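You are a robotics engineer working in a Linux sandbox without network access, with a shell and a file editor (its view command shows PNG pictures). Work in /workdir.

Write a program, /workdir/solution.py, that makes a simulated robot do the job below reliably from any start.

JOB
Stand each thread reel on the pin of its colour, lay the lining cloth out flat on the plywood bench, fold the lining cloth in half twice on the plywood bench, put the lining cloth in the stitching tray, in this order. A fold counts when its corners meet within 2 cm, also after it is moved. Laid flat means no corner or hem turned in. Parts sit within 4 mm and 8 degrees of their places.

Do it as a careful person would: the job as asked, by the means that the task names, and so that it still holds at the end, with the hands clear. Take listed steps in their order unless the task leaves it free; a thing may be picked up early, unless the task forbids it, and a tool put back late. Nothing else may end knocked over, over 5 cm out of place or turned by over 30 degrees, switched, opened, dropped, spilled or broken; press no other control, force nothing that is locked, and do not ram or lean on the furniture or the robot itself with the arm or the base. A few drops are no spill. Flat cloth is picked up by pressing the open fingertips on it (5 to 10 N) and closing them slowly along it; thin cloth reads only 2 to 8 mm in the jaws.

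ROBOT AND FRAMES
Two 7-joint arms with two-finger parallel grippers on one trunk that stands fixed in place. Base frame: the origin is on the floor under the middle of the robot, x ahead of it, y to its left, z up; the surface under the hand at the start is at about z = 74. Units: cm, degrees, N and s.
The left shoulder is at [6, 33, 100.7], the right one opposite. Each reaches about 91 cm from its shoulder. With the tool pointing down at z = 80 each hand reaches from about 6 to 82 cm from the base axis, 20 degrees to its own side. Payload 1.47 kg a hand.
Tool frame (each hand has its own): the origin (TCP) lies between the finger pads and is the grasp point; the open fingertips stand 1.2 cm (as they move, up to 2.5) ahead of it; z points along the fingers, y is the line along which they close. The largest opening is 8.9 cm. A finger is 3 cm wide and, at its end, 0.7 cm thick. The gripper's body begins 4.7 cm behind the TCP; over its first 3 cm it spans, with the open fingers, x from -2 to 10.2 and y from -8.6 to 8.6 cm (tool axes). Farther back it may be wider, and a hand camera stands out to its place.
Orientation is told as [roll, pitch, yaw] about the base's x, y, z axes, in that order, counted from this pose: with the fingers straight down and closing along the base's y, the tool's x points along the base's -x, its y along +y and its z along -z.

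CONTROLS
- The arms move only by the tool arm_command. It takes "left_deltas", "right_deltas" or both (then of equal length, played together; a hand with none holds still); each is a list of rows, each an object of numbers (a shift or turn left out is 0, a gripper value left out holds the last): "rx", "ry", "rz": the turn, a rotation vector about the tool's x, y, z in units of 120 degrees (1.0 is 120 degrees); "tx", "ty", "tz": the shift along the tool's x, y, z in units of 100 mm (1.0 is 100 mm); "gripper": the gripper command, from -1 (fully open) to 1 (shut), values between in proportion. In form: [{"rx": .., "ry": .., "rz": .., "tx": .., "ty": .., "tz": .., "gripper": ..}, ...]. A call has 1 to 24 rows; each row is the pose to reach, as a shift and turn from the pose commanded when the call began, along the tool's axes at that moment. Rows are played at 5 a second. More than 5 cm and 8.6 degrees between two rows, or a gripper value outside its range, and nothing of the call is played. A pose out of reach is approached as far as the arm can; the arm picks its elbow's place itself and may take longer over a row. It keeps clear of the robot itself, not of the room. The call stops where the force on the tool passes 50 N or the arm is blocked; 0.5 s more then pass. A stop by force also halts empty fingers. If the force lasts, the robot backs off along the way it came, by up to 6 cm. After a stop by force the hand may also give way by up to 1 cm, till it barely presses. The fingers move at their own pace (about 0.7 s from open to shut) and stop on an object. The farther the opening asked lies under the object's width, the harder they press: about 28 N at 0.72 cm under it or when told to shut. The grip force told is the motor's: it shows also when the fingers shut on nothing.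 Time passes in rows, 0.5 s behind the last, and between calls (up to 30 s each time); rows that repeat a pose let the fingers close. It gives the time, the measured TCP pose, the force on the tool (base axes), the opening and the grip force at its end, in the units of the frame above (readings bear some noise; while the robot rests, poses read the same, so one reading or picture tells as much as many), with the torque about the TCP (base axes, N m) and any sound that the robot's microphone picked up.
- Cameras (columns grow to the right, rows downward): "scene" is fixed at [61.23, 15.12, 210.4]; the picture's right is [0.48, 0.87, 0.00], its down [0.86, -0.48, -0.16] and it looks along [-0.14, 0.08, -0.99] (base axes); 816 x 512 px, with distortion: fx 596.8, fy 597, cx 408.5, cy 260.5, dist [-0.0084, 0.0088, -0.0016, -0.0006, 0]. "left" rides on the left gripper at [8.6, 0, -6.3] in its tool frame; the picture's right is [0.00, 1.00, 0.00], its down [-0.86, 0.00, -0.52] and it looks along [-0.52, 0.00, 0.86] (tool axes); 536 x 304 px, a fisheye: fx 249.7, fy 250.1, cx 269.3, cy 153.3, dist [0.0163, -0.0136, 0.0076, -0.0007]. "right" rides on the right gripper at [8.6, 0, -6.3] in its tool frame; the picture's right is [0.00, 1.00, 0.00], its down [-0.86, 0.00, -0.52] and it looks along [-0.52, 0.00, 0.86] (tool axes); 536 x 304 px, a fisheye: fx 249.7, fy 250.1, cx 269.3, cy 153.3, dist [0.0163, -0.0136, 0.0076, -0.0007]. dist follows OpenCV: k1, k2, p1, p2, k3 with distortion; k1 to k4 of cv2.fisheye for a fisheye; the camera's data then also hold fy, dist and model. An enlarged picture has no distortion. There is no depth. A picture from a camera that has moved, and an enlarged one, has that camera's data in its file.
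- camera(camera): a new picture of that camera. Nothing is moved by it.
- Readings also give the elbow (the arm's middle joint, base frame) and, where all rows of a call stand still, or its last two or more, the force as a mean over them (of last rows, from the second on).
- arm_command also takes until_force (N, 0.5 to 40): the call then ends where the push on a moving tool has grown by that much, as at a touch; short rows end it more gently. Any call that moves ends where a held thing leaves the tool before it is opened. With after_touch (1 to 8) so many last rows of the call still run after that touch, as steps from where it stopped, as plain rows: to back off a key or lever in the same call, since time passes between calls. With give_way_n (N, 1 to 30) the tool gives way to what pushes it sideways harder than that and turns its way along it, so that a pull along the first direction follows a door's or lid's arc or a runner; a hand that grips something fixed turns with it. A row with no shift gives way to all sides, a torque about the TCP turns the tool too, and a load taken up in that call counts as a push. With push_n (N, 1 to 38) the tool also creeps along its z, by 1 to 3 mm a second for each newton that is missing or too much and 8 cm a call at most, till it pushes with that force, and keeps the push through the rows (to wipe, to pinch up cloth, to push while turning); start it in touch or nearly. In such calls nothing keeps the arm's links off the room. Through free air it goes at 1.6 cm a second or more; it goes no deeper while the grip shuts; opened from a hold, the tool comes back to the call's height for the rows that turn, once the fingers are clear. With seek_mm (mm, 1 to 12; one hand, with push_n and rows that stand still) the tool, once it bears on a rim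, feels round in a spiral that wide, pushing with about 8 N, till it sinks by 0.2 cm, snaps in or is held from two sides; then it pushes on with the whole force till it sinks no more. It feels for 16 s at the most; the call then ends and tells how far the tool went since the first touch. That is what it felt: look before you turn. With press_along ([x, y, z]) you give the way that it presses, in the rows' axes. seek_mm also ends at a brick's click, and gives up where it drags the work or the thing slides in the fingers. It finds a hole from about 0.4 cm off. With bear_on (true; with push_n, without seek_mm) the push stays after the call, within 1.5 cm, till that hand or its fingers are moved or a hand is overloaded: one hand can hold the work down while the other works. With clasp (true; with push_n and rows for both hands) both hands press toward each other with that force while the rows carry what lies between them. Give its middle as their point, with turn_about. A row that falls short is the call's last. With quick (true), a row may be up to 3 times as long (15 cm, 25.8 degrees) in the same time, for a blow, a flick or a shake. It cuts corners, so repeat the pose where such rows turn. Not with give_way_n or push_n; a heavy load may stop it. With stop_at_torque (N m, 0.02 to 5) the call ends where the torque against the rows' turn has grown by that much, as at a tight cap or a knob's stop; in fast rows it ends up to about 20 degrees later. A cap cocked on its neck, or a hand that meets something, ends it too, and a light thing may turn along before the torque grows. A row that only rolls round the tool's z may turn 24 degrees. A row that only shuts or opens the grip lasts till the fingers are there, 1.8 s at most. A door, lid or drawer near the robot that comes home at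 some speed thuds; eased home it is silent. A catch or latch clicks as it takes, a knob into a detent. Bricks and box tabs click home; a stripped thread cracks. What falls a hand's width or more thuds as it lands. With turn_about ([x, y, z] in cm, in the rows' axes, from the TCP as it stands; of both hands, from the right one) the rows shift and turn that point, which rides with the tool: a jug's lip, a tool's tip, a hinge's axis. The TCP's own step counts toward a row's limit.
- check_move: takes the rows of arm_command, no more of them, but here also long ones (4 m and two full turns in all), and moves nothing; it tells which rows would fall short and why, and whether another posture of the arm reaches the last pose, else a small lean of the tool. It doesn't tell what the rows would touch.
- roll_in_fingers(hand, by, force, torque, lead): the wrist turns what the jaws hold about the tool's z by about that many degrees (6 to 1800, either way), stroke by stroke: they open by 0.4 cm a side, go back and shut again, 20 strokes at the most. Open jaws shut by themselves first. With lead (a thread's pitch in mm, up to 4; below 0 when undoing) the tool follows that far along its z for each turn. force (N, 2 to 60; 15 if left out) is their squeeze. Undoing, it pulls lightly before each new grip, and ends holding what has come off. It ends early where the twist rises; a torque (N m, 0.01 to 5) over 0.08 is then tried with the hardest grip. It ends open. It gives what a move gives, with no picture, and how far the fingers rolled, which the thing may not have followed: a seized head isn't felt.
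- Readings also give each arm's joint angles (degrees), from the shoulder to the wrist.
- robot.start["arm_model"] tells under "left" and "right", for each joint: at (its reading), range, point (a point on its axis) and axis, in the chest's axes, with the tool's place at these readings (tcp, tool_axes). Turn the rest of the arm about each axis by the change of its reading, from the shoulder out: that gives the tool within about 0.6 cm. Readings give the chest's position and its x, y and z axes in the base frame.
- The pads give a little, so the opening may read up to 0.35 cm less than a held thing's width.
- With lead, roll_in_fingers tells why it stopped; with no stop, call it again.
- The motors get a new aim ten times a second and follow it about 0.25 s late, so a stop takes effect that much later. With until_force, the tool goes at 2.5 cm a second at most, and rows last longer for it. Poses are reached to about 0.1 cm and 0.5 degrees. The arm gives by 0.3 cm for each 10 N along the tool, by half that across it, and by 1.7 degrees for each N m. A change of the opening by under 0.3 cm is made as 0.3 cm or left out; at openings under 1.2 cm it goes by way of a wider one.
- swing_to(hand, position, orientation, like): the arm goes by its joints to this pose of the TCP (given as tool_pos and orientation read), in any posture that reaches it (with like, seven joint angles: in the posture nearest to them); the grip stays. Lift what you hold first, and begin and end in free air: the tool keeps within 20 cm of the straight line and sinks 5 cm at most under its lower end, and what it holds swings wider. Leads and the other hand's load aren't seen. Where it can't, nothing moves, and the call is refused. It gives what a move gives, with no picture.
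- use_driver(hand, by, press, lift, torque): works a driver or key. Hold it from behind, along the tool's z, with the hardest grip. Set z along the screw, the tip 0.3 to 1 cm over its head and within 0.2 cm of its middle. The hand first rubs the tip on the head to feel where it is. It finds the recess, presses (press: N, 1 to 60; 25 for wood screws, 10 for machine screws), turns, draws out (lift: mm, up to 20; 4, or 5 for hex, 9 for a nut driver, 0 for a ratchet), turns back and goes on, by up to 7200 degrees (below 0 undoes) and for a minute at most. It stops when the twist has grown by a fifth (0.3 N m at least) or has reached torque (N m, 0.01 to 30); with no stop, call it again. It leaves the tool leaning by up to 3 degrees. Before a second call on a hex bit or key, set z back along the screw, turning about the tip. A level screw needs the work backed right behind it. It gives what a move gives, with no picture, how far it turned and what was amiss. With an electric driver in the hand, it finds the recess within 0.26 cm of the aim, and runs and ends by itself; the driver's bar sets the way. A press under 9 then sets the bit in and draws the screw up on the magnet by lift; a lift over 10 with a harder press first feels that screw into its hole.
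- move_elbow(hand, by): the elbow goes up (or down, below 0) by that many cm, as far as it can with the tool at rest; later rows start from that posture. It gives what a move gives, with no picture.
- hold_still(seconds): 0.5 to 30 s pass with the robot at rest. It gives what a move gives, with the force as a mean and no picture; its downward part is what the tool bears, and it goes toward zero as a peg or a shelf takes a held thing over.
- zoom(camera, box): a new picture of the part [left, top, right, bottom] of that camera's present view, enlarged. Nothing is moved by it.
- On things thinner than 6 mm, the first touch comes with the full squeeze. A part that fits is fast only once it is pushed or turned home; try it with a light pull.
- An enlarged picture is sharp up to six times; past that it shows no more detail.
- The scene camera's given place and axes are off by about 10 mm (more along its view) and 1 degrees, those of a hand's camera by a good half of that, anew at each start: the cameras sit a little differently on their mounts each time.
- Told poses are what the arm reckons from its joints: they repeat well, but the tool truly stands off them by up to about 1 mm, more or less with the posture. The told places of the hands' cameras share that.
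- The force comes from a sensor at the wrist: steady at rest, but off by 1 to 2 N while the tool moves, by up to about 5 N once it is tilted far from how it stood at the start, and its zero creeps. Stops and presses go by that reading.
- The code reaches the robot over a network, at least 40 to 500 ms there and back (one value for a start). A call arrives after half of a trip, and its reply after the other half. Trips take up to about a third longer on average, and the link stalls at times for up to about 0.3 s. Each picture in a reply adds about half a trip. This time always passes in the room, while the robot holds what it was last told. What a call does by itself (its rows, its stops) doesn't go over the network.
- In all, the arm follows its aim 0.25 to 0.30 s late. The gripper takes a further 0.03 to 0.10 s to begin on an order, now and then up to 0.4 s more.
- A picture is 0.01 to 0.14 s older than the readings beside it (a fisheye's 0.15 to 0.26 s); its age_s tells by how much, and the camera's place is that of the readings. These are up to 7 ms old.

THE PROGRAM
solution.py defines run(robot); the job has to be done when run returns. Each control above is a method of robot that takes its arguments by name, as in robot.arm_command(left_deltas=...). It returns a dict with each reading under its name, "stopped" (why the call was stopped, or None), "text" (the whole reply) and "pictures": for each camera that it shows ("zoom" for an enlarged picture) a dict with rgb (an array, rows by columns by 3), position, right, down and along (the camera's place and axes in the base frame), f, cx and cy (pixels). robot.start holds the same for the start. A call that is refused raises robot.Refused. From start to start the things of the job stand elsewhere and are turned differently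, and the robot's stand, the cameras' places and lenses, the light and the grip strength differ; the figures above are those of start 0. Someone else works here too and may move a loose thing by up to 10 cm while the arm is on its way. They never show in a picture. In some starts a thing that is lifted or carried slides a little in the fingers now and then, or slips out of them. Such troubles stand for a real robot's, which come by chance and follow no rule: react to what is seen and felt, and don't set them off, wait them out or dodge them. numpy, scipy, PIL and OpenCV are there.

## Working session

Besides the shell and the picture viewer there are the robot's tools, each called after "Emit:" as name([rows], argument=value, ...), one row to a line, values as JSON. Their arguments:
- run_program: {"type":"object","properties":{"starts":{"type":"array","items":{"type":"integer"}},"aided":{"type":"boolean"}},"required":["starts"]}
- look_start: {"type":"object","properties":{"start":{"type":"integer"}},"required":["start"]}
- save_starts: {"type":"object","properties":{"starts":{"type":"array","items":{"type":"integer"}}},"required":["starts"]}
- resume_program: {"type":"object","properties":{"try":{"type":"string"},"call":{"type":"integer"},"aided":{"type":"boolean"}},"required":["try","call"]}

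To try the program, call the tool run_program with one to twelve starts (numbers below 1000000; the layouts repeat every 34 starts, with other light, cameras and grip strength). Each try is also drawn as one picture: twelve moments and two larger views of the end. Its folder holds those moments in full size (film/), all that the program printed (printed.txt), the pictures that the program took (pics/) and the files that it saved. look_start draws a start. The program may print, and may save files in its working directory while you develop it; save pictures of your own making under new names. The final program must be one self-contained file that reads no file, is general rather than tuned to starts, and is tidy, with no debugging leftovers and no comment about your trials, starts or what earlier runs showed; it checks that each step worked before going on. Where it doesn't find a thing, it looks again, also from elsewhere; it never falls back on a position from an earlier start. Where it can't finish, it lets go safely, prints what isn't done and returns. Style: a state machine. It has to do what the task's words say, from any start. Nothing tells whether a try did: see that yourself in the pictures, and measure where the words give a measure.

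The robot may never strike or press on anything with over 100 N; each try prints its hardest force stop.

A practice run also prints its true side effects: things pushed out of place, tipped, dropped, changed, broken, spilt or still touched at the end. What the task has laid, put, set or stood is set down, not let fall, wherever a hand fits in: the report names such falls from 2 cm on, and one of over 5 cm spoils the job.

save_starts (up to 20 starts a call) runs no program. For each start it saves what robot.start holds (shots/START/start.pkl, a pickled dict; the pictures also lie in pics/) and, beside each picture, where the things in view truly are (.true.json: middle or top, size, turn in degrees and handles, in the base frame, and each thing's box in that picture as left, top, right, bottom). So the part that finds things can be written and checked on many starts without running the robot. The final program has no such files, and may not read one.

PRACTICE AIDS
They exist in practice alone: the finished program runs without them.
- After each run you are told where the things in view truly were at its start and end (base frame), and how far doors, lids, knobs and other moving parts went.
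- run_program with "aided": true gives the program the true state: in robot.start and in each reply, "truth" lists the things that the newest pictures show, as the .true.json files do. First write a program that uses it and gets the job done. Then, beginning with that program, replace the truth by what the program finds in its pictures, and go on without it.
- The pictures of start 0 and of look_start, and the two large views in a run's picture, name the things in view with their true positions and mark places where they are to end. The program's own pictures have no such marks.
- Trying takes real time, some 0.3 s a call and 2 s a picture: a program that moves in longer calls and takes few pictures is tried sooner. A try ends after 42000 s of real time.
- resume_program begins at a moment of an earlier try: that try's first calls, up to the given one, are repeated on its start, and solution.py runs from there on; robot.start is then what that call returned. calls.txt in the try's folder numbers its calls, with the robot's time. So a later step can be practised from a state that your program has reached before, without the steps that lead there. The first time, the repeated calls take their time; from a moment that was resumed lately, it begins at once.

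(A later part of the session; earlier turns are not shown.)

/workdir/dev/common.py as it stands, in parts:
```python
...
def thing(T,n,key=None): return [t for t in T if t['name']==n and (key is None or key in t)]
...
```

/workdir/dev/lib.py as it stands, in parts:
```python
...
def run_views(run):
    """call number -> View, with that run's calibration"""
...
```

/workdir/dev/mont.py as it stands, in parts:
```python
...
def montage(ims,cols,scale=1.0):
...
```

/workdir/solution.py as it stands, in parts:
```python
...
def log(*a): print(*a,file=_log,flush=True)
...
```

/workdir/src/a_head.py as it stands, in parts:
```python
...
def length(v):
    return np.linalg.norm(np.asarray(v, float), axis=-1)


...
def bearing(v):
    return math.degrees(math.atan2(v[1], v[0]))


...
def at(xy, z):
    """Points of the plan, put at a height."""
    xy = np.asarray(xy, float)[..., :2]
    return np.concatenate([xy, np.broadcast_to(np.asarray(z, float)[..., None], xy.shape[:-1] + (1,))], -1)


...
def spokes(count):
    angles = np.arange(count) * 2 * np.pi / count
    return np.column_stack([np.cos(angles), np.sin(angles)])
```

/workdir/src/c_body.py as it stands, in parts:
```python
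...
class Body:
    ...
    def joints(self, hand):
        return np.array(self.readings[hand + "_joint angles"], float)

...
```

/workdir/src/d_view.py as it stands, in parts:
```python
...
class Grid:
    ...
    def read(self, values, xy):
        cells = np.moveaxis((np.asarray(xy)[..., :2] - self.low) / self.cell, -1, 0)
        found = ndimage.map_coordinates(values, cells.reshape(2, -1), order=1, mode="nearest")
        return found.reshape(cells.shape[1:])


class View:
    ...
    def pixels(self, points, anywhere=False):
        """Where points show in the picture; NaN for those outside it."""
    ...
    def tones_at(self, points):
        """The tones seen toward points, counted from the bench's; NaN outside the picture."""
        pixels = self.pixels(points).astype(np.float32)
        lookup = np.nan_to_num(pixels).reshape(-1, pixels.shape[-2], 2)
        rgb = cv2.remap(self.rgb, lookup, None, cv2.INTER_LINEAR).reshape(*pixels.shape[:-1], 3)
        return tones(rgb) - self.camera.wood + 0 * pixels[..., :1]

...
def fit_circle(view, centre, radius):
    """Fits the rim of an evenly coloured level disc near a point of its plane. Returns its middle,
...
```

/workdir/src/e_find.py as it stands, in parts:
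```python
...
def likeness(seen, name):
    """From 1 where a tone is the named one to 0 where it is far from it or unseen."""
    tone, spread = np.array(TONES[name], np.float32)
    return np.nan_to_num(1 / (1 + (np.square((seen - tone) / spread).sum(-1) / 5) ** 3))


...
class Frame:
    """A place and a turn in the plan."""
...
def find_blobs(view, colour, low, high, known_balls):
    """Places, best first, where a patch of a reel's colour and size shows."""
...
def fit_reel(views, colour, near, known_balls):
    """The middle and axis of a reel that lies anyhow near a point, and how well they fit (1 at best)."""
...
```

```bash
cd /workdir; cat dev/lib.py dev/mock.py dev/par.sh dev/ed.py dev/mont.py
```

```text
import glob,sys,os,time,re
from common import *
from mont import montage
for _f in sorted(glob.glob('/workdir/src/*.py')): exec(compile(open(_f).read(),_f,'exec'))
np.set_printoptions(precision=2,suppress=True,linewidth=170)
def calls(run): return {j['n']:j for j in map(json.loads,open(f'/workdir/runs/{run}/joints.jsonl'))}
def run_views(run):
    """call number -> View, with that run's calibration"""
    D=f'/workdir/runs/{run}'; J=calls(run); cal=json.load(open(D+'/calib.json')) if os.path.exists(D+'/calib.json') else None
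    cams={c:Camera(c,loadpic(f'{D}/pics/000_{c}.png')) for c in('scene','left','right')}
    if cal:
        for c in cams: cams[c].error=np.array((cal['cams'][c][0]+[0])[:7])
    fs=sorted((f for f in glob.glob(D+'/pics/*.png') if not os.path.basename(f).startswith('000')),key=lambda f:int(os.path.basename(f).split('_')[0]))
    ns=[n for n,j in J.items() if j['control'] in('camera','zoom')]
    class L(dict):
        def __missing__(s,n):
            v=View(cams[n],loadpic(f'{D}/pics/000_{n}.png')) if isinstance(n,str) else View(cams[J[n]['args']['camera']],loadpic(fs[ns.index(n)])); s[n]=v
            prev=[j for k,j in J.items() if not isinstance(n,str) and k<n and 'left_width' in j]
            if prev:
                for h in HANDS:
                    c,r=Arm(h,[0,0,100.7]).balls(np.array([prev[-1][h+'_joint angles']]),prev[-1][h+'_width']); v.balls+=list(zip(c[0],r))
            return v
    V=L(); V.ns=ns; V.J=J; V.cams=cams; V.cal=cal; return V
from lib import *
ORD=['blue','white','pink','yellow','black']
class Mock:
    """kinematics only"""
    class Refused(Exception): pass
    def __init__(s,n):
        s.start,s.T=load(n); s.r={k:v for k,v in s.start.items() if k!='pictures'}; s.r['stopped']=None
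        s.arm={h:Arm(h,s.start['chest position']) for h in HANDS}; s.swings=0
    def set(s,h,q):
        p,a=s.arm[h].tool(*s.arm[h].links(np.array([q]))); s.r[h+'_joint angles']=list(q); s.r[h+'_tool_pos']=p[0]
        s.r[h+'_orientation']=Rotation.from_matrix(a[0]*[-1,1,-1]).as_euler('xyz',degrees=True)
    def swing_to(s,hand,position,orientation,like): s.set(hand,like); s.swings+=1; return dict(s.r)
    def camera(s,camera): return {'pictures':s.start['pictures']}
def true_job(n):
    m=Mock(n); j=Job(m); p=j.place; T=m.T
    t=thing(T,'stitching tray','centre')[0]; p.tray=Frame(np.array(t['centre'][:2]),t['yaw'])
    t=thing(T,'reel board')[0]; p.board=Frame(np.array(t['centre'][:2]),t['yaw']+90)
    p.standing={c:np.array(t['centre'])+[0,0,2.8] for c,t in zip(ORD,thing(T,'thread reel'))}
    return m,j,p
if __name__=='__main__':
  for n in map(int,sys.argv[1:]):
    m,j,p=true_job(n); o=f'{n}:'; t0=time.process_time()
    try:
        for a in ((60, 12, 24), (0, 40, 32), (0, 12, 21), (-60, 12, 24)): p.look_at('right',at(p.pin('white'),DISC_Z),*a)
        p.park('right')
        for a in ((-80, 12, 26), (0, 25, 36), (0, 0, 20), (60, 12, 24)): p.look_at('left',np.median(list(p.standing.values()),0),*a)
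        o+=f' sw{m.swings}'
        p.corner=np.array(thing(m.T,'plywood bench')[0]['top'][:2])-[39.5,58.25];p.doubt=0;p.note_heap(p.views[0])
        while j.choose_reel()==j.plan_reel and m.swings<70:
            j.plan_reel();h=j.hand;o+=f" {j.colour[:3]}:{h[0]}{j.tilt}"+('' if j.spot is None else str(j.spot[:2].round().astype(int)))
            p.park(OTHER[h]);r=j.reel_route(h,p.standing[j.colour],j.tilt,REEL_OPENING);p.go(r)
            r=j.pin_route(h,j.tilt) if j.spot is None else j.reel_route(h,j.spot,j.tilt,REEL_OPENING);p.go(r);p.standing[j.colour]=j.spot
            if j.spot is None:p.seated.add(j.colour);del p.standing[j.colour]
    except Exception as e:o+=' FAIL '+repr(e)
    print(o,f'sw{m.swings} cpu {time.process_time()-t0:.0f}',flush=True)
#!/bin/bash
# run a script over layouts 0..33 on two cores
cd /workdir/dev; export OMP_NUM_THREADS=1 OPENBLAS_NUM_THREADS=1
timeout 400 python $1 $(seq 0 16) > ../tmp/m1 2>&1 &
timeout 400 python $1 $(seq 17 33) > ../tmp/m2 2>&1; wait; cat ../tmp/m1 ../tmp/m2
def sub(f,a,b,c=1):
    f='/workdir/'+f; s=open(f).read(); assert a in s,(f,a); open(f,'w').write(s.replace(a,b,c))
def cut(f,a,b,new):
    f='/workdir/'+f; s=open(f).read(); i=s.index(a); j=s.index(b,i) if b else len(s); open(f,'w').write(s[:i]+new+s[j:])
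import sys,cv2,numpy as np
def montage(ims,cols,scale=1.0):
    h=max(i.shape[0] for i in ims); w=max(i.shape[1] for i in ims)
    rows=(len(ims)+cols-1)//cols
    M=np.zeros((rows*h,cols*w,3),np.uint8)
    for k,i in enumerate(ims):
        if i.ndim==2: i=cv2.cvtColor(i,cv2.COLOR_GRAY2BGR)
        M[k//cols*h:k//cols*h+i.shape[0],k%cols*w:k%cols*w+i.shape[1]]=i
    if scale!=1: M=cv2.resize(M,None,fx=scale,fy=scale,interpolation=cv2.INTER_AREA if scale<1 else cv2.INTER_CUBIC)
    return M
if __name__=='__main__':
    out,cols,scale=sys.argv[1],int(sys.argv[2]),float(sys.argv[3])
    import os
    if os.path.exists(out): os.remove(out)
    ims=[]
    for f in sys.argv[4:]:
        if not os.path.exists(f): print('missing',f); continue
        i=cv2.imread(f); cv2.putText(i,f.replace('runs/','').replace('pics/','').replace('start','s')[:-4],(5,18),0,0.55,(0,255,255),2); ims.append(i)
    cv2.imwrite(out,montage(ims,cols,scale))
```

```bash
cd /workdir; sed -i 's/p.views\[0\]/p.first_views[0]/' dev/mock.py; time dev/par.sh mock.py | cut -c1-260
```

```text
0: sw9 pin:l15 bla:l15 whi:l0 blu:l0 yel:l0 sw27 cpu 11
1: sw10 pin:l0[63  0] pin:r0 bla:r15 whi:r0 blu:l30 yel:l15 sw27 cpu 9
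2: sw10 pin:r30 bla:l42[ 44 -11] bla:r30 whi:r15 blu:r15 yel:r30 sw28 cpu 8
3: sw10 yel:l0 blu:r0 whi:l0 bla:l0 pin:l0 sw24 cpu 7
4: sw11 pin:l42 bla:r30 whi:r30 blu:r30 yel:l0[ 38 -13] yel:r30 sw29 cpu 6
5: sw11 yel:l15 blu:l15 whi:l15 bla:l15 pin:l15 sw21 cpu 6
6: sw9 pin:l0[60  0] pin:r0 bla:r0 whi:r15 blu:r30 yel:r54 sw29 cpu 8
7: sw9 pin:l30 bla:r15 whi:r15 blu:r15 yel:r30 sw22 cpu 6
8: sw9 pin:r54 bla:r30 whi:r30 blu:l15[41 -8] blu:r15 yel:r30 sw26 cpu 6
9: sw11 pin:r54 bla:r15 whi:l30 blu:l42 yel:l0 sw26 cpu 5
10: sw9 yel:r42 blu:l0[63  0] blu:r15 whi:r30 bla:r15 pin:l15 sw27 cpu 7
11: sw9 pin:l0[66  0] pin:r30 bla:r15 whi:l0[36 21] whi:r0 blu:r15 yel:r42 sw32 cpu 8
12: sw9 pin:l0[44 14] pin:r30 bla:l0[44 14] bla:r30 whi:r15 blu:r0 yel:r30 sw29 cpu 8
13: sw9 pin:l15 bla:r15 whi:r30 blu:l0[53 -4] blu:r15 yel:l0[53 -4] yel:r15 sw30 cpu 6
14: sw11 pin:r54 bla:l0[44 -4] bla:r42 whi:l0[44 -4] whi:r42 blu:r30 yel:l0[44 -4] yel:r30 sw38 cpu 8
15: sw10 yel:r30 blu:r15 whi:r15 bla:r15 pin:l30 sw24 cpu 5
16: sw11 yel:l0 blu:r0 whi:l0 bla:l15 pin:l15 sw24 cpu 7
17: sw9 pin:r54 bla:r0 whi:r0 blu:l42[68  1] blu:r15 yel:r30 sw33 cpu 10
18: sw9 yel:l0 blu:l0 whi:l15 bla:l15 pin:r15 sw24 cpu 8
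19: sw9 pin:l0[50 -1] pin:r15 bla:l0[50 -1] bla:r0 whi:r15 blu:l0[50 -1] blu:r0 yel:l0[50 -1] yel:r0 sw34 cpu 12
20: sw9 pin:r30 bla:r15 whi:l0[56 -9] whi:r0 blu:r15 yel:r42 sw25 cpu 7
21: sw9 yel:l0[44 -7] yel:r30 blu:l42 whi:l30 bla:l15 pin:l0 sw23 cpu 7
22: sw9 yel:r30 blu:l0[ 47 -14] blu:r15 whi:l15[ 47 -14] whi:r0 bla:r15 pin:l30 sw33 cpu 10
23: sw10 pin:r30 bla:r0 whi:l15[48 17] whi:r0 blu:r0 yel:r30 sw31 cpu 8
24: sw10 yel:r42 blu:r30 whi:r15 bla:r15 pin:l30 sw26 cpu 6
25: sw11 pin:r54 bla:r42 whi:l0[ 42 -14] whi:r42 blu:l0[ 42 -14] blu:r30 yel:r30 sw36 cpu 7
26: sw9 yel:l54 blu:l30 whi:r0 bla:l0 pin:l0 sw24 cpu 6
27: sw10 yel:l0 blu:l0 whi:l0 bla:r0 pin:l15 sw25 cpu 7
28: sw9 yel:l0 blu:l0 whi:l0 bla:r15 pin:l15 sw23 cpu 6
29: sw10 yel:r30 blu:l42 whi:r0 bla:l42 pin:l0 sw30 cpu 7
30: sw9 pin:r54 bla:l54 whi:r15 blu:l30 yel:l15 sw32 cpu 6
31: sw9 pin:r30 bla:r0 whi:l30 FAIL Setback('no hand can bring the blue reel on') sw20 cpu 6
32: sw11 yel:l0 blu:l0 whi:l-15 bla:l0 pin:l0 sw21 cpu 6
33: sw9 pin:l42 bla:l0[35 -7] bla:r15 whi:r15 blu:r42 yel:l0[35 -7] yel:r15 sw26 cpu 8
real	2m13.302s
user	4m14.713s
sys	0m5.292s
```

```bash
cd /workdir; grep -n "camera\|STATE" runs/007_start0/log.txt | head -60 | cut -c1-120; cat dev/common.py
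```

```text
1:STATE survey
3:  #2 camera right
5:  #4 camera right
7:  #6 camera right
9:  #8 camera right
12:  #11 camera left
14:  #13 camera left
16:  #15 camera left
18:  #17 camera left
19:  #18 camera scene
33:STATE choose_reel None None None None
34:STATE plan_reel pink None None None
35:STATE take_reel pink left 30 None
38:  #21 camera left
42:  #25 camera left
44:STATE pin_reel pink left 30 None
48:  #29 camera left
50:  #31 camera left
54:  #34 camera left
56:STATE choose_reel pink left 30 None
57:STATE plan_reel black left 30 None
58:STATE take_reel black left 15 None
62:  #38 camera left
66:  #42 camera left
68:STATE pin_reel black left 15 None
72:  #46 camera left
74:  #48 camera left
78:  #51 camera left
80:STATE choose_reel black left 15 None
81:STATE plan_reel white left 15 None
82:STATE take_reel white left 0 None
86:  #55 camera left
90:  #59 camera left
92:STATE pin_reel white left 0 None
96:  #63 camera left
98:  #65 camera left
102:  #68 camera left
104:STATE choose_reel white left 0 None
105:STATE plan_reel blue left 0 None
106:STATE take_reel blue left 0 None
110:  #72 camera left
114:  #76 camera left
116:STATE pin_reel blue left 0 None
120:  #80 camera left
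122:  #82 camera left
130:  #87 camera left
132:STATE choose_reel blue left 0 None
133:STATE plan_reel yellow left 0 None
134:STATE take_reel yellow left 0 None
138:  #91 camera left
142:  #95 camera left
144:STATE pin_reel yellow left 0 None
148:  #99 camera left
150:  #101 camera left
158:  #106 camera left
160:STATE choose_reel yellow left 0 None
161:STATE final
164:  #109 camera right
167:  #111 camera scene
import json,pickle,numpy as np,cv2
def load(s):
    d=pickle.load(open(f'/workdir/shots/{s}/start.pkl','rb'))
    T=json.load(open(f'/workdir/shots/{s}/pics/000_scene.true.json'))['things']
    return d,T
def thing(T,n,key=None): return [t for t in T if t['name']==n and (key is None or key in t)]
def proj(p,P):
    P=np.asarray(P,float); sh=P.shape[:-1]
    c=(P.reshape(-1,3)-np.array(p['position']))@np.array([p['right'],p['down'],p['along']]).T
    m=p.get('model')
    if m=='fisheye':
        r=np.hypot(c[:,0],c[:,1])+1e-9; th=np.arctan2(r,c[:,2]); k=p['dist']
        td=th*(1+k[0]*th**2+k[1]*th**4+k[2]*th**6+k[3]*th**8); x=c[:,0]/r*td;y=c[:,1]/r*td
    else:
        x=c[:,0]/c[:,2];y=c[:,1]/c[:,2]
        if m:
            k1,k2,p1,p2,k3=p['dist'];r2=x*x+y*y;g=1+k1*r2+k2*r2**2+k3*r2**3
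            x,y=x*g+2*p1*x*y+p2*(r2+2*x*x),y*g+p1*(r2+2*y*y)+2*p2*x*y
    return np.stack([x*p['f']+p['cx'],y*p.get('fy',p['f'])+p['cy']],-1).reshape(*sh,2)
def ortho(p,x0,x1,y0,y1,z,res):
    X,Y=np.meshgrid(np.arange(x1,x0,-res),np.arange(y1,y0,-res),indexing='ij')
    uv=proj(p,np.stack([X,Y,np.full_like(X,z)],-1)).astype(np.float32)
    return cv2.remap(np.ascontiguousarray(p['rgb'][...,::-1]),uv[...,0],uv[...,1],cv2.INTER_LINEAR)
def loadpic(f):
    p=json.load(open(f[:-4]+'.json')); p['rgb']=cv2.imread(f)[...,::-1].copy()
    for k in('position','right','down','along'): p[k]=np.array(p[k])
    return p
```

```bash
cd /workdir; sed -n 44,56p runs/007_start0/log.txt | cut -c1-250; python - <<'E'
import json
for l in open('/workdir/runs/007_start0/joints.jsonl'):
    j=json.loads(l)
    if j['n']==34:
        print(j.keys()); print(json.dumps(j['truth'])[:2500])
E
```

```text
STATE pin_reel pink left 30 None
  #26 [45.7s real 107 cpu 5] swing  L [54.7  30.29 95.99] h-0 l[26.  0.] w2.96 F[ 0.4 -0.3 -0.6] dq 45 off 1.0
  #27 [47.8s real 113 cpu 5] swing  L [69.66 -7.28 91.95] h-32 l[ 26. -16.] w2.96 F[ 0.2 -0.2 -0.5] dq 60 off 0.5
  #28 [49.7s real 118 cpu 5] arm_c  L [64.77 -4.33 90.  ] h-33 l[ 25. -16.] w2.96 F[ 0.1  0.  -0.4]
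  #29 camera left
  #30 [51.4s real 122 cpu 5] arm_c  L [69.65 -7.37 86.65] h-32 l[ 26. -16.] w2.96 F[ 0.1 -0.2 -0.1]
  #31 camera left
  #32 [55.4s real 133 cpu 5] arm_c {'until_force': 3} L [69.73 -7.39 81.58] h-32 l[ 25. -16.] w2.96 F[ 0.2 -0.3  0.2]
        stopped in row 15 (left hand): the force on the tool changed by as much as was asked; the commanded pose now lies on the row's line, as far along as the tool got
  #33 [57.7s real 137 cpu 5] arm_c  L [69.72 -7.34 91.94] h-32 l[ 25. -16.] w3.84 F[ 0.4 -0.1  0.2]
  #34 camera left
  TRUTH [(54.4, 77.3, 76.8, 0), (28.7, 57.0, 76.8, 0), (69.7, -7.3, 78.8, 0), (45.8, 67.3, 77.7, 0), (29.0, 50.9, 76.8, 0)]
STATE choose_reel pink left 30 None
dict_keys(['n', 'control', 'args', 'stopped', 'text', 'taken', 'truth'])
[{"name": "stitching tray", "centre": [53.3, 0.9, 76.7], "size": [28.0, 38.0, 5.5], "yaw": -153.0, "tilt": 0, "foot_top_z": [74.0, 79.5]}, {"name": "thread reel", "centre": [54.4, 77.3, 76.8], "size": [3.0, 3.0, 5.6], "yaw": -40.0, "tilt": 0, "foot_top_z": [74.0, 79.6]}, {"name": "thread reel", "centre": [28.7, 57.0, 76.8], "size": [3.0, 3.0, 5.6], "yaw": -42.0, "tilt": 0, "foot_top_z": [74.0, 79.6]}, {"name": "thread reel", "centre": [69.7, -7.3, 78.8], "size": [3.0, 3.0, 5.6], "yaw": -159.0, "tilt": 0, "foot_top_z": [76.0, 81.6]}, {"name": "thread reel", "centre": [45.8, 67.3, 77.7], "size": [3.0, 3.0, 5.6], "yaw": -96.0, "tilt": 0, "foot_top_z": [74.9, 80.5]}, {"name": "thread reel", "centre": [29.0, 50.9, 76.8], "size": [3.0, 3.0, 5.6], "yaw": 16.0, "tilt": 0, "foot_top_z": [74.0, 79.6]}, {"name": "lining cloth", "centre": [47.6, 37.5, 76.3], "corners": [[59.6, 40.0, 74.1], [37.5, 48.6, 74.1], [33.5, 34.8, 74.4], [42.6, 24.9, 75.3]], "top_z": 81.7, "own_corners": [[54.3, 44.1, 74.9], [58.1, 34.3, 74.6], [41.0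, 28.3, 74.1], [37.5, 48.6, 74.1]], "lies_open": 0.26}, {"name": "plywood bench", "top": [59.5, 30.7, 74.0], "size": [116.5, 79.0], "yaw": -90.0}, {"name": "stitching tray", "top": [51.8, 4.0, 74.5], "size": [26.0, 29.0], "yaw": -153.0}]
```

```bash
cd /workdir/dev; cat > seat.py <<'E'
from lib import *
import types
for run in sorted(glob.glob('/workdir/runs/007*')):
    run=os.path.basename(run); V=run_views(run); L=open(f'/workdir/runs/{run}/log.txt').read(200000).split('\n')[:700]
    out=[]; colour=None; last=None
    for l in L:
        if l.startswith('STATE'):
            if colour and last:
                v=V[last]; T=V.J[last]['truth']
                t=thing(T,'stitching tray','centre')
                if t:
                    t=t[0]; fr=Frame(np.array(t['centre'][:2]),t['yaw']); 
                    # the program's notion of the seat is the hand's place
                    prev=[j for k,j in V.J.items() if k<last and 'left_width' in j][-1]; h=V.J[last]['args']['camera']
                    seat=at(prev[h+'_tool_pos'],81.6)
                    top,rad,sh=fit_circle(v,seat,1.5); ring=v.tones_at(top+at(spokes(24),0.))
                    out.append(f"{colour[:3]} sh{sh:.2f} r{rad:.2f} d{length(top-seat):.2f} f{likeness(ring,'flange').mean():.2f}")
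            colour=l.split()[2] if 'pin_reel' in l else None; last=None
        m=re.match(r'  #(\d+) camera',l)
        if m: last=int(m.group(1))
    print(run,' | '.join(out))
E
timeout 500 python seat.py | cut -c1-250
```

```text
007_start0 pin sh0.98 r1.52 d0.11 f1.00 | bla sh1.00 r1.52 d0.21 f0.87 | whi sh1.00 r1.50 d0.13 f0.76 | blu sh0.86 r1.51 d0.41 f0.77 | yel sh0.98 r1.51 d0.15 f0.77
007_start14 pin sh0.88 r1.57 d0.10 f0.73 | bla sh1.00 r1.58 d0.37 f0.71 | whi sh0.38 r1.55 d0.05 f0.83 | blu sh0.91 r1.54 d0.04 f1.00 | yel sh0.56 r1.23 d0.13 f0.03
007_start17 pin sh0.95 r1.51 d0.15 f1.00 | bla sh0.94 r1.50 d0.34 f0.98 | blu sh0.80 r1.50 d0.39 f0.98
007_start23 pin sh0.97 r1.51 d0.04 f0.98 | whi sh1.00 r1.49 d0.22 f0.98 | blu sh0.81 r1.50 d0.34 f0.99 | yel sh1.00 r1.52 d0.12 f0.92
007_start25 
007_start26 yel sh1.00 r1.53 d0.13 f0.98 | blu sh0.31 r1.44 d0.14 f0.01 | whi sh1.00 r1.50 d0.40 f0.77 | bla sh1.00 r1.56 d0.09 f0.99 | pin sh1.00 r1.53 d0.23 f1.00
007_start29 yel sh1.00 r1.54 d0.40 f1.00 | blu sh0.69 r1.54 d0.49 f0.74 | whi sh0.98 r1.50 d0.31 f1.00 | pin sh1.00 r1.49 d0.24 f1.00
007_start30 pin sh1.00 r1.53 d0.15 f0.96 | bla sh1.00 r1.54 d0.30 f1.00 | whi sh0.97 r1.52 d0.31 f0.99 | blu sh0.92 r1.53 d0.11 f1.00 | yel sh0.95 r1.52 d0.19 f0.99
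007_start31 pin sh1.00 r1.53 d0.13 f1.00 | bla sh1.00 r1.52 d0.20 f1.00 | whi sh0.81 r1.50 d0.01 f1.00 | blu sh1.00 r1.55 d0.07 f1.00 | yel sh1.00 r1.54 d0.06 f1.00
007_start4 pin sh1.00 r1.52 d0.12 f1.00 | bla sh1.00 r1.53 d0.29 f1.00 | whi sh0.86 r1.48 d0.03 f1.00 | yel sh1.00 r1.50 d0.11 f1.00
007_start8 pin sh0.92 r1.49 d0.05 f0.94 | bla sh0.97 r1.51 d0.10 f1.00 | whi sh0.88 r1.49 d0.17 f1.00
007_start9 pin sh0.39 r1.40 d0.30 f0.70 | bla sh1.00 r1.52 d0.48 f0.98 | blu sh0.95 r1.53 d0.15 f1.00 | yel sh1.00 r1.54 d0.05 f1.00
```

```bash
cd /workdir; for s in 26 14 9 29; do echo == $s; head -400 runs/007_start$s/log.txt | grep -n "camera\|SETBACK\|find_reel\|zoom" | tr '\n' ' ' | cut -c1-1500; echo; done
```

```text
== 26
3:  #2 camera right 5:  #4 camera right 7:  #6 camera right 9:  #8 camera right 12:  #11 camera left 14:  #13 camera left 16:  #15 camera left 18:  #17 camera left 19:  #18 camera scene 40:  #22 camera left 44:  #26 camera left 49:  #29 camera left 51:  #31 camera left 59:  #36 camera left 66:  #39 camera left 70:  #43 camera left 75:  #46 camera left 78:SETBACK a move was stopped: stopped in row 3 (left hand): the held thing left the tool; the commanded pose is now the measured one 79:  #48 camera scene 81:  #50 camera left 88:  #54 camera right 92:  #58 camera right 97:  #61 camera right 99:  #63 camera right 107:  #68 camera right 115:  #72 camera left 119:  #76 camera left 124:  #79 camera left 126:  #81 camera left 130:  #84 camera left 137:  #87 camera left 141:  #91 camera left 146:  #94 camera left 148:  #96 camera left 156:  #101 camera left 162:  #104 camera right 165:  #107 camera right 167:  #109 camera scene 

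== 14
3:  #2 camera right 6:  #5 camera right 9:  #8 camera right 12:  #11 camera right 15:  #14 camera left 17:  #16 camera left 20:  #19 camera left 22:  #21 camera left 23:  #22 camera scene 45:  #27 camera right 49:  #31 camera right 54:  #34 camera right 56:  #36 camera right 60:  #39 camera right 69:  #44 camera left 76:  #48 camera left 83:  #52 camera left 87:  #56 camera left 92:  #59 camera left 96:  #62 camera left 103:  #66 camera right 107:  #70 camera right 112:  #73 camera right 114:  #75 camera right 122:  #80 camera right 131:  #85 camera left 135:  #89 camera left 140:  #92 camera left 144:  #95 camera left 151:  #99 camera right 155:  #103 camera right 159:SETBACK swing_to was refused: it found no way there; nothing moved 160:  #105 camera scene 162:  #107 camera right 168:  #110 camera right 172:  #114 camera right 178:  #118 camera right 180:  #120 camera right 184:  #123 camera right 192:  #127 camera left 196:  #131 camera left 201:  #134 camera left 205:  #137 camera left 212:  #141 camera right 216:  #145 camera right 221:SETBACK the right arm was stopped: stopped (right hand): the held thing left the tool; the commanded pose is now the measured one 222:  #147 camera scene 224:  #149 camera right 228:  #151 camera right 231:  #154 camera right 233:  #156 camera scene 

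== 9
4:  #3 camera right 6:  #5 camera right 8:  #7 camera right 10:  #9 camera right 14:  #13 camera left 16:  #15 camera left 18:  #17 camera left 20:  #19 camera left 21:  #20 camera scene 42:  #24 camera right 46:  #28 camera right 52:SETBACK a move was stopped: stopped in row 2 (right hand): the arm was blocked (arm near the robot's body); the commanded pose is now the measured one 53:  #31 camera scene 56:  #33 camera right 64:  #36 camera right 71:  #40 camera right 78:  #43 camera right 81:  #45 camera right 90:  #50 camera right 103:  #55 camera left 104:SETBACK the white reel is no longer where it stood 105:  #56 camera scene 108:  #58 camera left 116:  #61 camera left 123:  #65 camera left 130:  #68 camera left 133:  #70 camera left 138:  #73 camera left 147:  #76 camera left 154:  #80 camera left 161:  #83 camera left 164:  #85 camera left 169:  #88 camera left 177:  #91 camera right 182:  #94 camera right 185:  #96 camera scene 

== 29
3:  #2 camera right 5:  #4 camera right 7:  #6 camera right 9:  #8 camera right 12:  #11 camera left 14:  #13 camera left 16:  #15 camera left 18:  #17 camera left 19:  #18 camera scene 41:  #23 camera right 45:  #27 camera right 51:  #31 camera right 53:  #33 camera right 61:  #38 camera right 70:  #43 camera left 77:  #47 camera left 81:  #51 camera left 85:SETBACK swing_to was refused: it found no way there; nothing moved 86:  #53 camera scene 88:  #55 camera left 96:  #60 camera right 100:  #64 camera right 105:  #67 camera right 107:  #69 camera right 115:  #74 camera right 124:  #79 camera left 128:SETBACK a move was stopped: stopped in row 1 (left hand): the force on the tool changed by as much as was asked; the commanded pose now lies on the row's line, as far along as the tool got 129:  #82 camera scene 131:  #84 camera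 left 138:  #88 camera left 142:  #92 camera left 147:  #95 camera left 149:  #97 camera left 153:  #100 camera left 159:  #103 camera right 162:  #106 camera right 164:  #108 camera scene 
```

```bash
cd /workdir/dev; cat > t1.py <<'E'
from lib import *
ims=[]
for run,n,col,truthp in(('007_start14',123,None,None),('007_start26',50,'blue',(56.8,-20.7,76.0)),('007_start14',149,'yellow',(63.3,5.4,75.4)),('007_start14',107,'white',(49.9,27.9,75.5)),('007_start9',33,'pink',(38.1,17.7,75.5)),('007_start29',55,'blue',(54.3,52.7,75.5))):
    V=run_views(run); v=V[n]; im=v.rgb[...,::-1].copy()
    if col:
        T=V.J[n]['truth']; print(run,n,[(t['centre'],t['yaw'],t['tilt']) for t in thing(T,'thread reel') if t['tilt']>10])
        c=np.array(V.cal['corner']); bl=find_blobs(v,col,c,c+[79,116.5],[]); print('  blobs',np.array(bl)[:4].round(1).tolist())
        sv=V[n-2]; print('  scene blobs',np.array(find_blobs(sv,col,c,c+[79,116.5],[])).round(1)[:6].tolist())
        t0=time.process_time(); m,a,s=fit_reel([v],col,at(truthp,76.)+[.8,-.6,0],[]); print('  fit',m,a,bearing(a),s,time.process_time()-t0)
        for sg in(-1,1):
            p=v.pixels(m+sg*2.8*a,True); cv2.circle(im,tuple(p.astype(int)),3,(0,0,255),-1)
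    ims.append(im)
cv2.imwrite('/workdir/tmp/a.png',montage(ims,3))
E
python t1.py
```

```text
007_start26 50 [([56.7, -20.4, 76.0], -165.0, 90)]
  blobs [[56.5, -20.2, 76.0], [71.5, -17.5, 76.0]]
  scene blobs []
  fit [ 56.63 -20.52  75.99] [-0.51  0.75 -0.42] 124.48559088905783 0.89322776 0.24439633800000005
007_start14 149 [([49.9, 27.9, 75.5], 145.0, 90), ([63.3, 5.4, 75.4], -8.0, 90)]
  blobs [[63.1, 5.3, 76.0], [74.8, -40.6, 76.0]]
  scene blobs [[62.8, 5.6, 76.0], [73.9, -40.0, 76.0]]
  fit [63.05  4.94 76.01] [ 0.2   0.88 -0.44] 77.38916570407368 0.91362345 0.1980508299999999
007_start14 107 []
  blobs [[35.2, 61.1, 76.0], [25.0, 53.9, 76.0], [37.0, -4.3, 76.0], [25.0, 20.0, 76.0]]
  scene blobs [[53.5, 35.0, 76.0], [48.4, 46.1, 76.0], [33.7, -0.1, 76.0], [25.0, 64.4, 76.0], [92.2, 64.4, 76.0], [86.5, 64.4, 76.0]]
  fit [50.4  27.51 77.5 ] [ 0.26  0.73 -0.63] 70.45665514729848 0.077343196 0.18428715899999992
007_start9 33 []
  blobs []
  scene blobs [[44.5, -50.2, 76.0]]
  fit [39.45 20.15 80.31] [-0.91  0.4   0.01] 156.1524105832783 0.0 0.16797749999999967
007_start29 55 []
  blobs []
  scene blobs [[67.2, -23.3, 76.0]]
  fit [53.72 49.38 78.49] [-0.47  0.23  0.85] 154.20874178943683 0.0 0.29811276
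```

View /workdir/tmp/a.png

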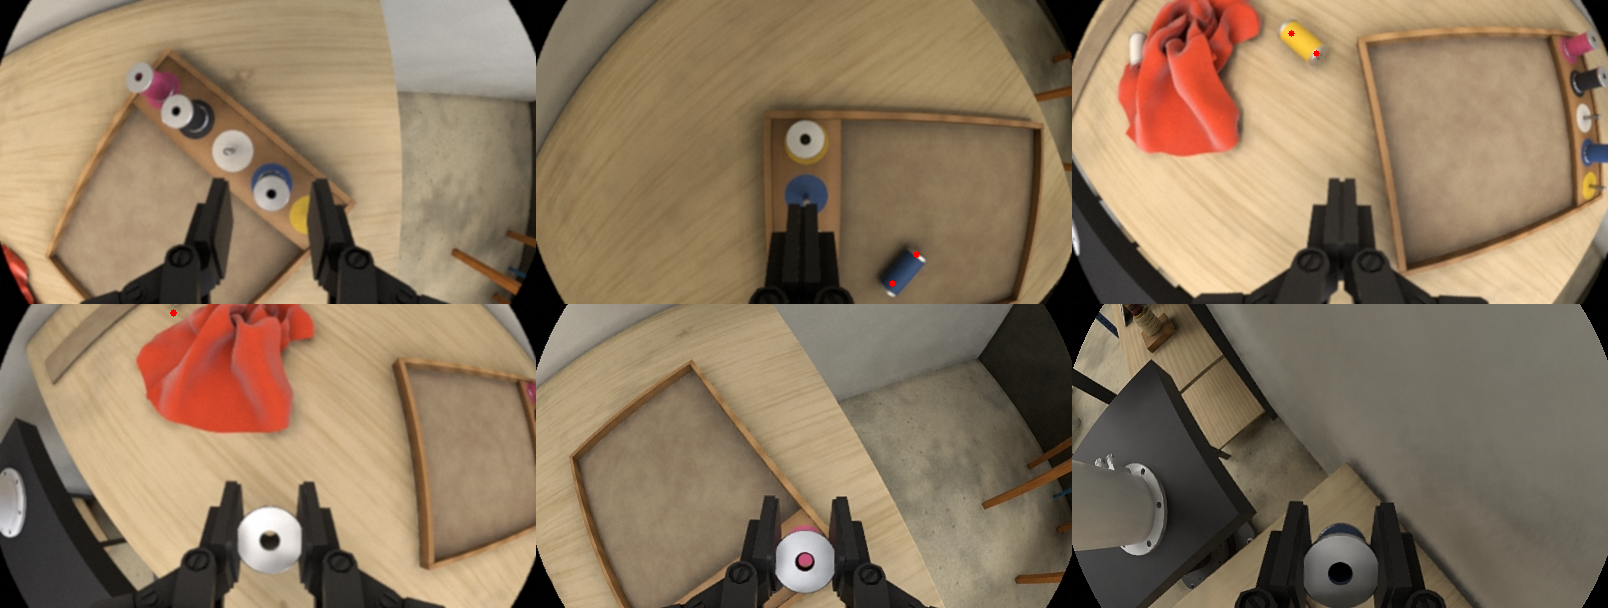

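```bash
cd /workdir; for r in runs/006*; do echo == $r; grep -h "VARIANT\|RESULT\|LAID\|FOLD\|TRAY" $r/log.txt | sed "s/'name': 'lining cloth', //; s/'corners': \[\[[^a-z]*\]\], //" | cut -c1-270; done; ls runs/006_start77 runs/006_start77/pics | tr '\n' ' '
```

```text
== runs/006_start124
VARIANT 3 (4.5, 0.7, 4.5, False)
RESULT {'left': (3.5, -3.5, 0)} False {'left': 1.41}
RESULT {'right': (3.5, -3.5, 0)} False {'right': 0.22}
LAID {'centre': [37.6, -2.4, 75.0], 'top_z': 79.2, 'own_corners': [[61.3, 2.8, 74.5], [38.5, -16.2, 74.3], [25.1, -17.3, 74.1], [29.5, 17.9, 74.1]], 'lies_open': 0.52}
RESULT {'left': (3.5, -3.5, 0)} False {'left': 0.22}
RESULT {'right': (3.5, -3.5, 0)} False {'right': 0.15}
LAID {'centre': [42.3, -1.7, 74.5], 'top_z': 77.0, 'own_corners': [[29.7, 16.9, 74.3], [32.3, -16.6, 75.3], [61.3, -11.6, 74.1], [63.7, 13.8, 74.1]], 'lies_open': 0.63}
RESULT {'left': (3.5, -3.5, 0)} False {'left': 0.18}
RESULT {'right': (3.5, -3.5, 0)} False {'right': 0.0}
RESULT {'right': (3.5, -3.5, 0)} False {'right': 0.18}
LAID {'centre': [44.7, 1.4, 74.5], 'top_z': 77.0, 'own_corners': [[63.8, 21.0, 74.7], [60.4, -15.0, 74.1], [29.7, -14.5, 76.4], [22.5, 13.1, 77.0]], 'lies_open': 0.72}
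RESULT {'left': (4.5, 0.7, 4.5), 'right': (4.5, 0.7, 4.5)} False {'left': 0.18, 'right': 0.0}
RESULT {'right': (6.0, 0.7, 6.0)} False {'right': 0.18}
LAID {'centre': [62.9, 2.2, 75.0], 'top_z': 79.3, 'own_corners': [[65.1, 21.9, 74.1], [64.6, -12.9, 74.1], [74.9, -15.9, 75.8], [73.6, 19.4, 74.2]], 'lies_open': 0.39}
== runs/006_start127
VARIANT 3 (4.5, 0.7, 4.5, False)
RESULT {'left': (3.5, -3.5, 0)} False {'left': 1.37}
RESULT {'right': (3.5, -3.5, 0)} False {'right': 0.2}
LAID {'centre': [44.0, -13.8, 74.9], 'top_z': 78.3, 'own_corners': [[66.8, -3.9, 74.1], [50.1, -6.7, 74.1], [22.4, -19.5, 74.7], [47.8, -21.8, 74.1]], 'lies_open': 0.36}
RESULT {'left': (3.5, -3.5, 0)} False {'left': 0.25}
RESULT {'right': (3.5, -3.5, 0)} False {'right': 0.2}
LAID {'centre': [28.1, -4.4, 75.5], 'top_z': 79.8, 'own_corners': [[22.0, 13.4, 75.7], [41.6, -10.2, 74.7], [32.0, 0.2, 75.4], [28.2, -19.0, 74.1]], 'lies_open': 0.25}
== runs/006_start158
VARIANT 4 (3, -1, 3, False)
RESULT {'left': (3.5, -3.5, 0)} False {'left': 0.2}
RESULT {'right': (3.5, -3.5, 0)} False {'right': 0.2}
LAID {'centre': [38.1, -1.9, 75.0], 'top_z': 80.2, 'own_corners': [[63.6, 3.9, 74.2], [39.7, -12.0, 74.2], [26.9, -17.9, 74.1], [28.2, 15.5, 77.5]], 'lies_open': 0.47}
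RESULT {'left': (3.5, -3.5, 0)} False {'left': 0.24}
RESULT {'right': (3.5, -3.5, 0)} False {'right': 0.27}
LAID {'centre': [40.5, -3.8, 74.8], 'top_z': 78.1, 'own_corners': [[29.0, 15.3, 76.6], [31.2, -16.7, 77.4], [58.6, -18.6, 74.1], [62.0, 4.4, 74.1]], 'lies_open': 0.55}
RESULT {'left': (3.5, -3.5, 0)} False {'left': 0.24}
RESULT {'right': (3.5, -3.5, 0)} False {'right': 0.24}
LAID {'centre': [44.1, 1.2, 74.4], 'top_z': 76.7, 'own_corners': [[65.6, 18.6, 75.9], [60.8, -16.3, 76.7], [29.2, -16.7, 74.6], [25.7, 16.9, 75.6]], 'lies_open': 0.78}
RESULT {'left': (3, -1, 3), 'right': (3, -1, 3)} False {'left': 0.2, 'right': 0.2}
LAID {'centre': [64.2, 0.7, 74.9], 'top_z': 78.8, 'own_corners': [[56.7, 18.1, 74.1], [57.8, -14.8, 74.1], [77.0, -18.1, 74.5], [76.5, 18.4, 74.1]], 'lies_open': 0.46}
== runs/006_start161
VARIANT 4 (3, -1, 3, False)
RESULT {'left': (3.5, -3.5, 0)} False {'left': 0.24}
RESULT {'right': (3.5, -3.5, 0)} False {'right': 0.21}
LAID {'centre': [43.9, -7.4, 74.5], 'top_z': 77.4, 'own_corners': [[65.5, -5.9, 74.2], [49.2, -1.5, 74.1], [23.3, -13.3, 75.1], [52.1, -13.9, 74.5]], 'lies_open': 0.38}
RESULT {'left': (3.5, -3.5, 0)} False {'left': 0.21}
== runs/006_start192
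VARIANT 5 (2, -1, 2, False)
RESULT {'left': (3.5, -3.5, 0)} False {'left': 0.22}
RESULT {'right': (3.5, -3.5, 0)} False {'right': 0.29}
LAID {'centre': [37.3, -2.6, 75.2], 'top_z': 79.3, 'own_corners': [[63.4, 1.4, 75.1], [38.4, -15.3, 74.1], [23.6, -17.4, 73.5], [28.9, 17.0, 75.3]], 'lies_open': 0.51}
RESULT {'left': (3.5, -3.5, 0)} False {'left': 0.29}
RESULT {'right': (3.5, -3.5, 0)} False {'right': 0.25}
LAID {'centre': [46.3, 1.6, 74.3], 'top_z': 76.9, 'own_corners': [[31.0, 18.3, 76.6], [25.5, -16.9, 74.7], [68.9, -15.6, 74.7], [65.3, 21.1, 74.3]], 'lies_open': 0.9}
RESULT {'left': (2, -1, 2), 'right': (2, -1, 2)} False {'left': 0.0, 'right': 0.0}
RESULT {'left': (3.5, -1, 3.5), 'right': (3.5, -1, 3.5)} False {'left': 0.22, 'right': 0.22}
LAID {'centre': [47.2, 0.8, 74.1], 'top_z': 75.3, 'own_corners': [[68.6, 19.5, 75.3], [68.7, -17.7, 74.1], [27.0, -17.8, 74.1], [25.5, 19.3, 74.6]], 'lies_open': 0.98}
RESULT {'left': (2, -1, 2), 'right': (2, -1, 2)} False {'left': 0.14, 'right': 0.0}
RESULT {'right': (3.5, -1, 3.5)} False {'right': 0.22}
FOLD1 [[2.0, 0.3], [2.3, 0.1]] {'centre': [35.5, 0.7, 74.2], 'top_z': 75.8, 'own_corners': [[25.8, 19.3, 74.1], [27.0, -17.7, 75.7], [24.7, -17.8, 74.1], [23.8, 19.0, 74.7]], 'lies_open': 0.52}
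RESULT {'right': (2.5, -1.5, 2.5)} False {'right': 0.29}
FOLD2 [[2.1, 0.4], [4.3, 0.0], [2.0, -0.7], [0.0, 0.0]] {'centre': [34.7, 9.3, 74.6], 'top_z': 78.1, 'own_corners': [[25.6, 19.4, 74.1], [27.8, 19.0, 74.3], [25.5, 18.3, 76.1], [23.5, 19.0, 74.7]], 'lies_open': 0.26}
RESULT {'right': (3.5, -2, 3.5)} False {'right': 0.29}
TRAY [[1.6, 1.7], [6.1, 9.8], [3.4, 7.6], [0.0, 0.0]] {'centre': [52.8, -42.4, 75.7], 'top_z': 80.8, 'own_corners': [[40.2, -41.8, 74.7], [44.7, -33.7, 74.7], [42.0, -35.9, 75.1], [38.6, -43.5, 75.1]], 'lies_open': 0.24}
== runs/006_start195
VARIANT 5 (2, -1, 2, False)
RESULT {'left': (3.5, -3.5, 0)} False {'left': 1.28}
RESULT {'right': (3.5, -3.5, 0)} False {'right': 1.25}
LAID {'centre': [39.8, -2.5, 74.6], 'top_z': 77.3, 'own_corners': [[63.3, 9.9, 74.1], [56.0, 3.0, 74.1], [21.5, -14.7, 74.1], [21.4, 11.3, 74.1]], 'lies_open': 0.57}
RESULT {'left': (3.5, -3.5, 0)} False {'left': 0.24}
RESULT {'right': (3.5, -3.5, 0)} False {'right': 0.32}
LAID {'centre': [37.4, -14.5, 75.2], 'top_z': 78.5, 'own_corners': [[35.2, -24.3, 74.1], [23.2, -20.9, 75.7], [58.0, -17.4, 74.7], [55.6, -9.2, 74.3]], 'lies_open': 0.3}
RESULT {'left': (3.5, -3.5, 0)} False {'left': 0.32}
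== runs/006_start25
VARIANT 0 (3, -1, 3, True)
RESULT {'left': (3.5, -3.5, 0)} False {'left': 1.3}
RESULT {'right': (3.5, -3.5, 0)} False {'right': 0.22}
LAID {'centre': [38.2, -6.1, 74.8], 'top_z': 77.8, 'own_corners': [[63.6, 4.1, 74.1], [48.6, -5.5, 74.8], [24.5, -12.3, 76.8], [20.3, 7.9, 74.1]], 'lies_open': 0.54}
RESULT {'left': (3.5, -3.5, 0)} False {'left': 0.25}
RESULT {'right': (3.5, -3.5, 0)} False {'right': 0.25}
LAID {'centre': [32.0, -4.8, 75.3], 'top_z': 79.5, 'own_corners': [[27.4, 3.0, 74.1], [24.6, -9.4, 74.3], [50.4, -8.5, 74.5], [40.7, 8.0, 74.1]], 'lies_open': 0.24}
RESULT {'left': (3.5, -3.5, 0)} False {'left': 0.22}
RESULT {'right': (3.5, -3.5, 0)} False {'right': 0.22}
LAID {'centre': [32.9, 3.0, 75.0], 'top_z': 79.4, 'own_corners': [[42.0, 6.1, 74.6], [44.1, 3.6, 74.1], [25.0, -14.2, 74.1], [20.3, 15.9, 79.4]], 'lies_open': 0.38}
RESULT {'left': (3.5, -3.5, 0)} False {'left': 0.25}
== runs/006_start43
VARIANT 1 (4.5, -1, 4.5, True)
RESULT {'left': (3.5, -3.5, 0)} False {'left': 0.19}
RESULT {'right': (3.5, -3.5, 0)} False {'right': 3.4}
LAID {'centre': [50.0, 17.5, 74.8], 'top_z': 77.9, 'own_corners': [[63.5, 26.4, 74.9], [66.6, 10.7, 74.1], [56.9, 20.9, 74.3], [27.2, 23.9, 76.8]], 'lies_open': 0.41}
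RESULT {'left': (3.5, -3.5, 0)} False {'left': 0.24}
RESULT {'right': (3.5, -3.5, 0)} False {'right': 0.27}
LAID {'centre': [38.6, -0.4, 74.9], 'top_z': 77.9, 'own_corners': [[29.1, 15.4, 75.8], [29.2, -9.5, 74.1], [42.8, -9.6, 74.3], [54.9, 10.7, 75.0]], 'lies_open': 0.42}
RESULT {'left': (3.5, -3.5, 0)} False {'left': 0.19}
RESULT {'right': (3.5, -3.5, 0)} False {'right': 0.27}
LAID {'centre': [37.4, 2.4, 74.6], 'top_z': 77.5, 'own_corners': [[58.8, 14.0, 74.8], [45.0, -10.6, 77.5], [28.5, -14.4, 75.6], [27.7, 21.4, 75.6]], 'lies_open': 0.5}
RESULT {'left': (3.5, -3.5, 0)} False {'left': 0.24}
RESULT {'right': (3.5, -3.5, 0)} False {'right': 1.24}
LAID {'centre': [43.8, 4.7, 74.4], 'top_z': 77.2, 'own_corners': [[26.6, 21.6, 74.5], [30.3, -5.6, 74.1], [66.3, -12.6, 74.1], [56.2, 22.0, 74.1]], 'lies_open': 0.81}
== runs/006_start59
VARIANT 1 (4.5, -1, 4.5, True)
RESULT {'left': (3.5, -3.5, 0)} False {'left': 0.72}
RESULT {'right': (3.5, -3.5, 0)} False {'right': 0.2}
LAID {'centre': [34.3, -8.2, 74.7], 'top_z': 78.0, 'own_corners': [[57.5, 2.3, 74.1], [46.9, -1.2, 74.1], [24.3, -7.8, 74.3], [17.2, -3.3, 72.0]], 'lies_open': 0.45}
RESULT {'left': (3.5, -3.5, 0)} False {'left': 0.28}
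RESULT {'right': (3.5, -3.5, 0)} False {'right': 0.2}
LAID {'centre': [36.5, -14.5, 75.2], 'top_z': 79.1, 'own_corners': [[34.2, -23.8, 74.1], [46.3, -18.6, 75.8], [55.3, -10.5, 75.7], [50.4, -15.9, 76.6]], 'lies_open': 0.26}
RESULT {'left': (3.5, -3.5, 0)} False {'left': 0.36}
== runs/006_start77
VARIANT 2 (3, -1, 1, False)
RESULT {'left': (3.5, -3.5, 0)} False {'left': 0.19}
RESULT {'right': (3.5, -3.5, 0)} False {'right': 0.24}
LAID {'centre': [43.9, 2.9, 74.5], 'top_z': 78.1, 'own_corners': [[66.3, 20.0, 74.2], [61.7, -16.7, 74.1], [30.2, -14.2, 75.9], [28.7, 20.7, 76.4]], 'lies_open': 0.79}
RESULT {'left': (3, -1, 1), 'right': (3, -1, 1)} False {'left': 0.0, 'right': 0.0}
RESULT {'left': (4.5, -1, 2.5), 'right': (4.5, -1, 2.5)} False {'left': 0.19, 'right': 0.19}
LAID {'centre': [47.1, 3.6, 74.1], 'top_z': 75.2, 'own_corners': [[25.6, 22.5, 74.1], [25.6, -14.5, 75.0], [68.4, -14.7, 75.0], [68.7, 22.1, 74.1]], 'lies_open': 0.99}
RESULT {'left': (3, -1, 1), 'right': (3, -1, 1)} False {'left': 0.0, 'right': 0.17}
RESULT {'left': (4.5, -1, 2.5)} False {'left': 0.19}
FOLD1 [[2.2, -0.1], [1.2, 0.0]] {'centre': [37.8, 4.6, 74.2], 'top_z': 75.8, 'own_corners': [[27.1, 23.7, 74.1], [26.4, -13.5, 74.6], [27.6, -13.5, 74.3], [29.3, 23.6, 74.8]], 'lies_open': 0.51}
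RESULT {'right': (3.5, -1.5, 1.5)} False {'right': 0.41}
FOLD2 [[0.0, 0.0], [0.7, -0.5], [1.5, -0.2], [2.1, 0.0]] {'centre': [37.2, 12.4, 74.5], 'top_z': 77.4, 'own_corners': [[26.6, 22.0, 74.1], [27.3, 21.5, 74.7], [28.1, 21.8, 74.4], [28.7, 22.0, 74.3]], 'lies_open': 0.27}
RESULT {'right': (4.5, -2, 2.5)} False {'right': 0.19}
TRAY [[0.0, 0.0], [2.2, 13.0], [3.2, 9.9], [2.3, 2.3]] {'centre': [61.4, -38.5, 75.3], 'top_z': 78.1, 'own_corners': [[47.6, -40.8, 74.7], [49.8, -27.8, 74.7], [50.8, -30.9, 74.7], [49.9, -38.5, 74.8]], 'lies_open': 0.28}
== runs/006_start9
VARIANT 0 (3, -1, 3, True)
RESULT {'left': (3.5, -3.5, 0)} False {'left': 0.2}
RESULT {'right': (3.5, -3.5, 0)} False {'right': 0.2}
LAID {'centre': [44.0, 3.3, 74.7], 'top_z': 78.1, 'own_corners': [[66.6, 19.8, 74.1], [56.2, -5.5, 74.1], [29.3, -14.6, 74.1], [28.3, 20.4, 75.6]], 'lies_open': 0.7}
RESULT {'left': (3.5, -3.5, 0)} False {'left': 0.24}
RESULT {'right': (3.5, -3.5, 0)} False {'right': 0.2}
LAID {'centre': [40.5, -1.6, 74.7], 'top_z': 77.3, 'own_corners': [[29.7, 16.7, 75.4], [38.9, -14.3, 74.7], [56.7, -5.9, 74.2], [62.6, 7.2, 74.1]], 'lies_open': 0.5}
RESULT {'left': (3.5, -3.5, 0)} False {'left': 0.2}
RESULT {'right': (3.5, -3.5, 0)} False {'right': 0.73}
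LAID {'centre': [45.6, -11.8, 75.2], 'top_z': 77.8, 'own_corners': [[68.0, -12.7, 74.1], [64.7, -11.0, 75.1], [24.0, -15.1, 74.6], [42.6, -18.3, 74.1]], 'lies_open': 0.3}
RESULT {'left': (3.5, -3.5, 0)} False {'left': 0.2}
== runs/006_start93
VARIANT 2 (3, -1, 1, False)
RESULT {'left': (3.5, -3.5, 0)} False {'left': 1.05}
RESULT {'right': (3.5, -3.5, 0)} False {'right': 0.2}
LAID {'centre': [45.8, -14.1, 74.7], 'top_z': 77.6, 'own_corners': [[61.6, -15.1, 74.1], [52.6, -6.1, 74.1], [25.1, -18.4, 74.2], [54.4, -18.5, 74.6]], 'lies_open': 0.4}
RESULT {'left': (3.5, -3.5, 0)} False {'left': 0.2}
runs/006_start77: calls.txt film film.png joints.jsonl log.txt pics printed.txt solution.py  runs/006_start77/pics: 000_left.json 000_left.png 000_right.json 000_right.png 000_scene.json 000_scene.png 007_zoom.json 007_zoom.png 014_zoom.json 014_zoom.png 024_zoom.json 024_zoom.png 029_zoom.json 029_zoom.png 030_zoom.json 030_zoom.png 035_zoom.json 035_zoom.png 036_zoom.json 036_zoom.png 046_zoom.json 046_zoom.png 051_zoom.json 051_zoom.png 052_zoom.json 052_zoom.png 057_zoom.json 057_zoom.png 061_left.json 061_left.png 062_right.json 062_right.png 064_left.json 064_left.png 065_right.json 065_right.png 067_zoom.json 067_zoom.png 072_zoom.json 072_zoom.png 076_right.json 076_right.png 078_right.json 078_right.png 080_zoom.json 080_zoom.png 085_zoom.json 085_zoom.png 089_scene.json 089_scene.png 093_zoom.json 093_zoom.png 
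```

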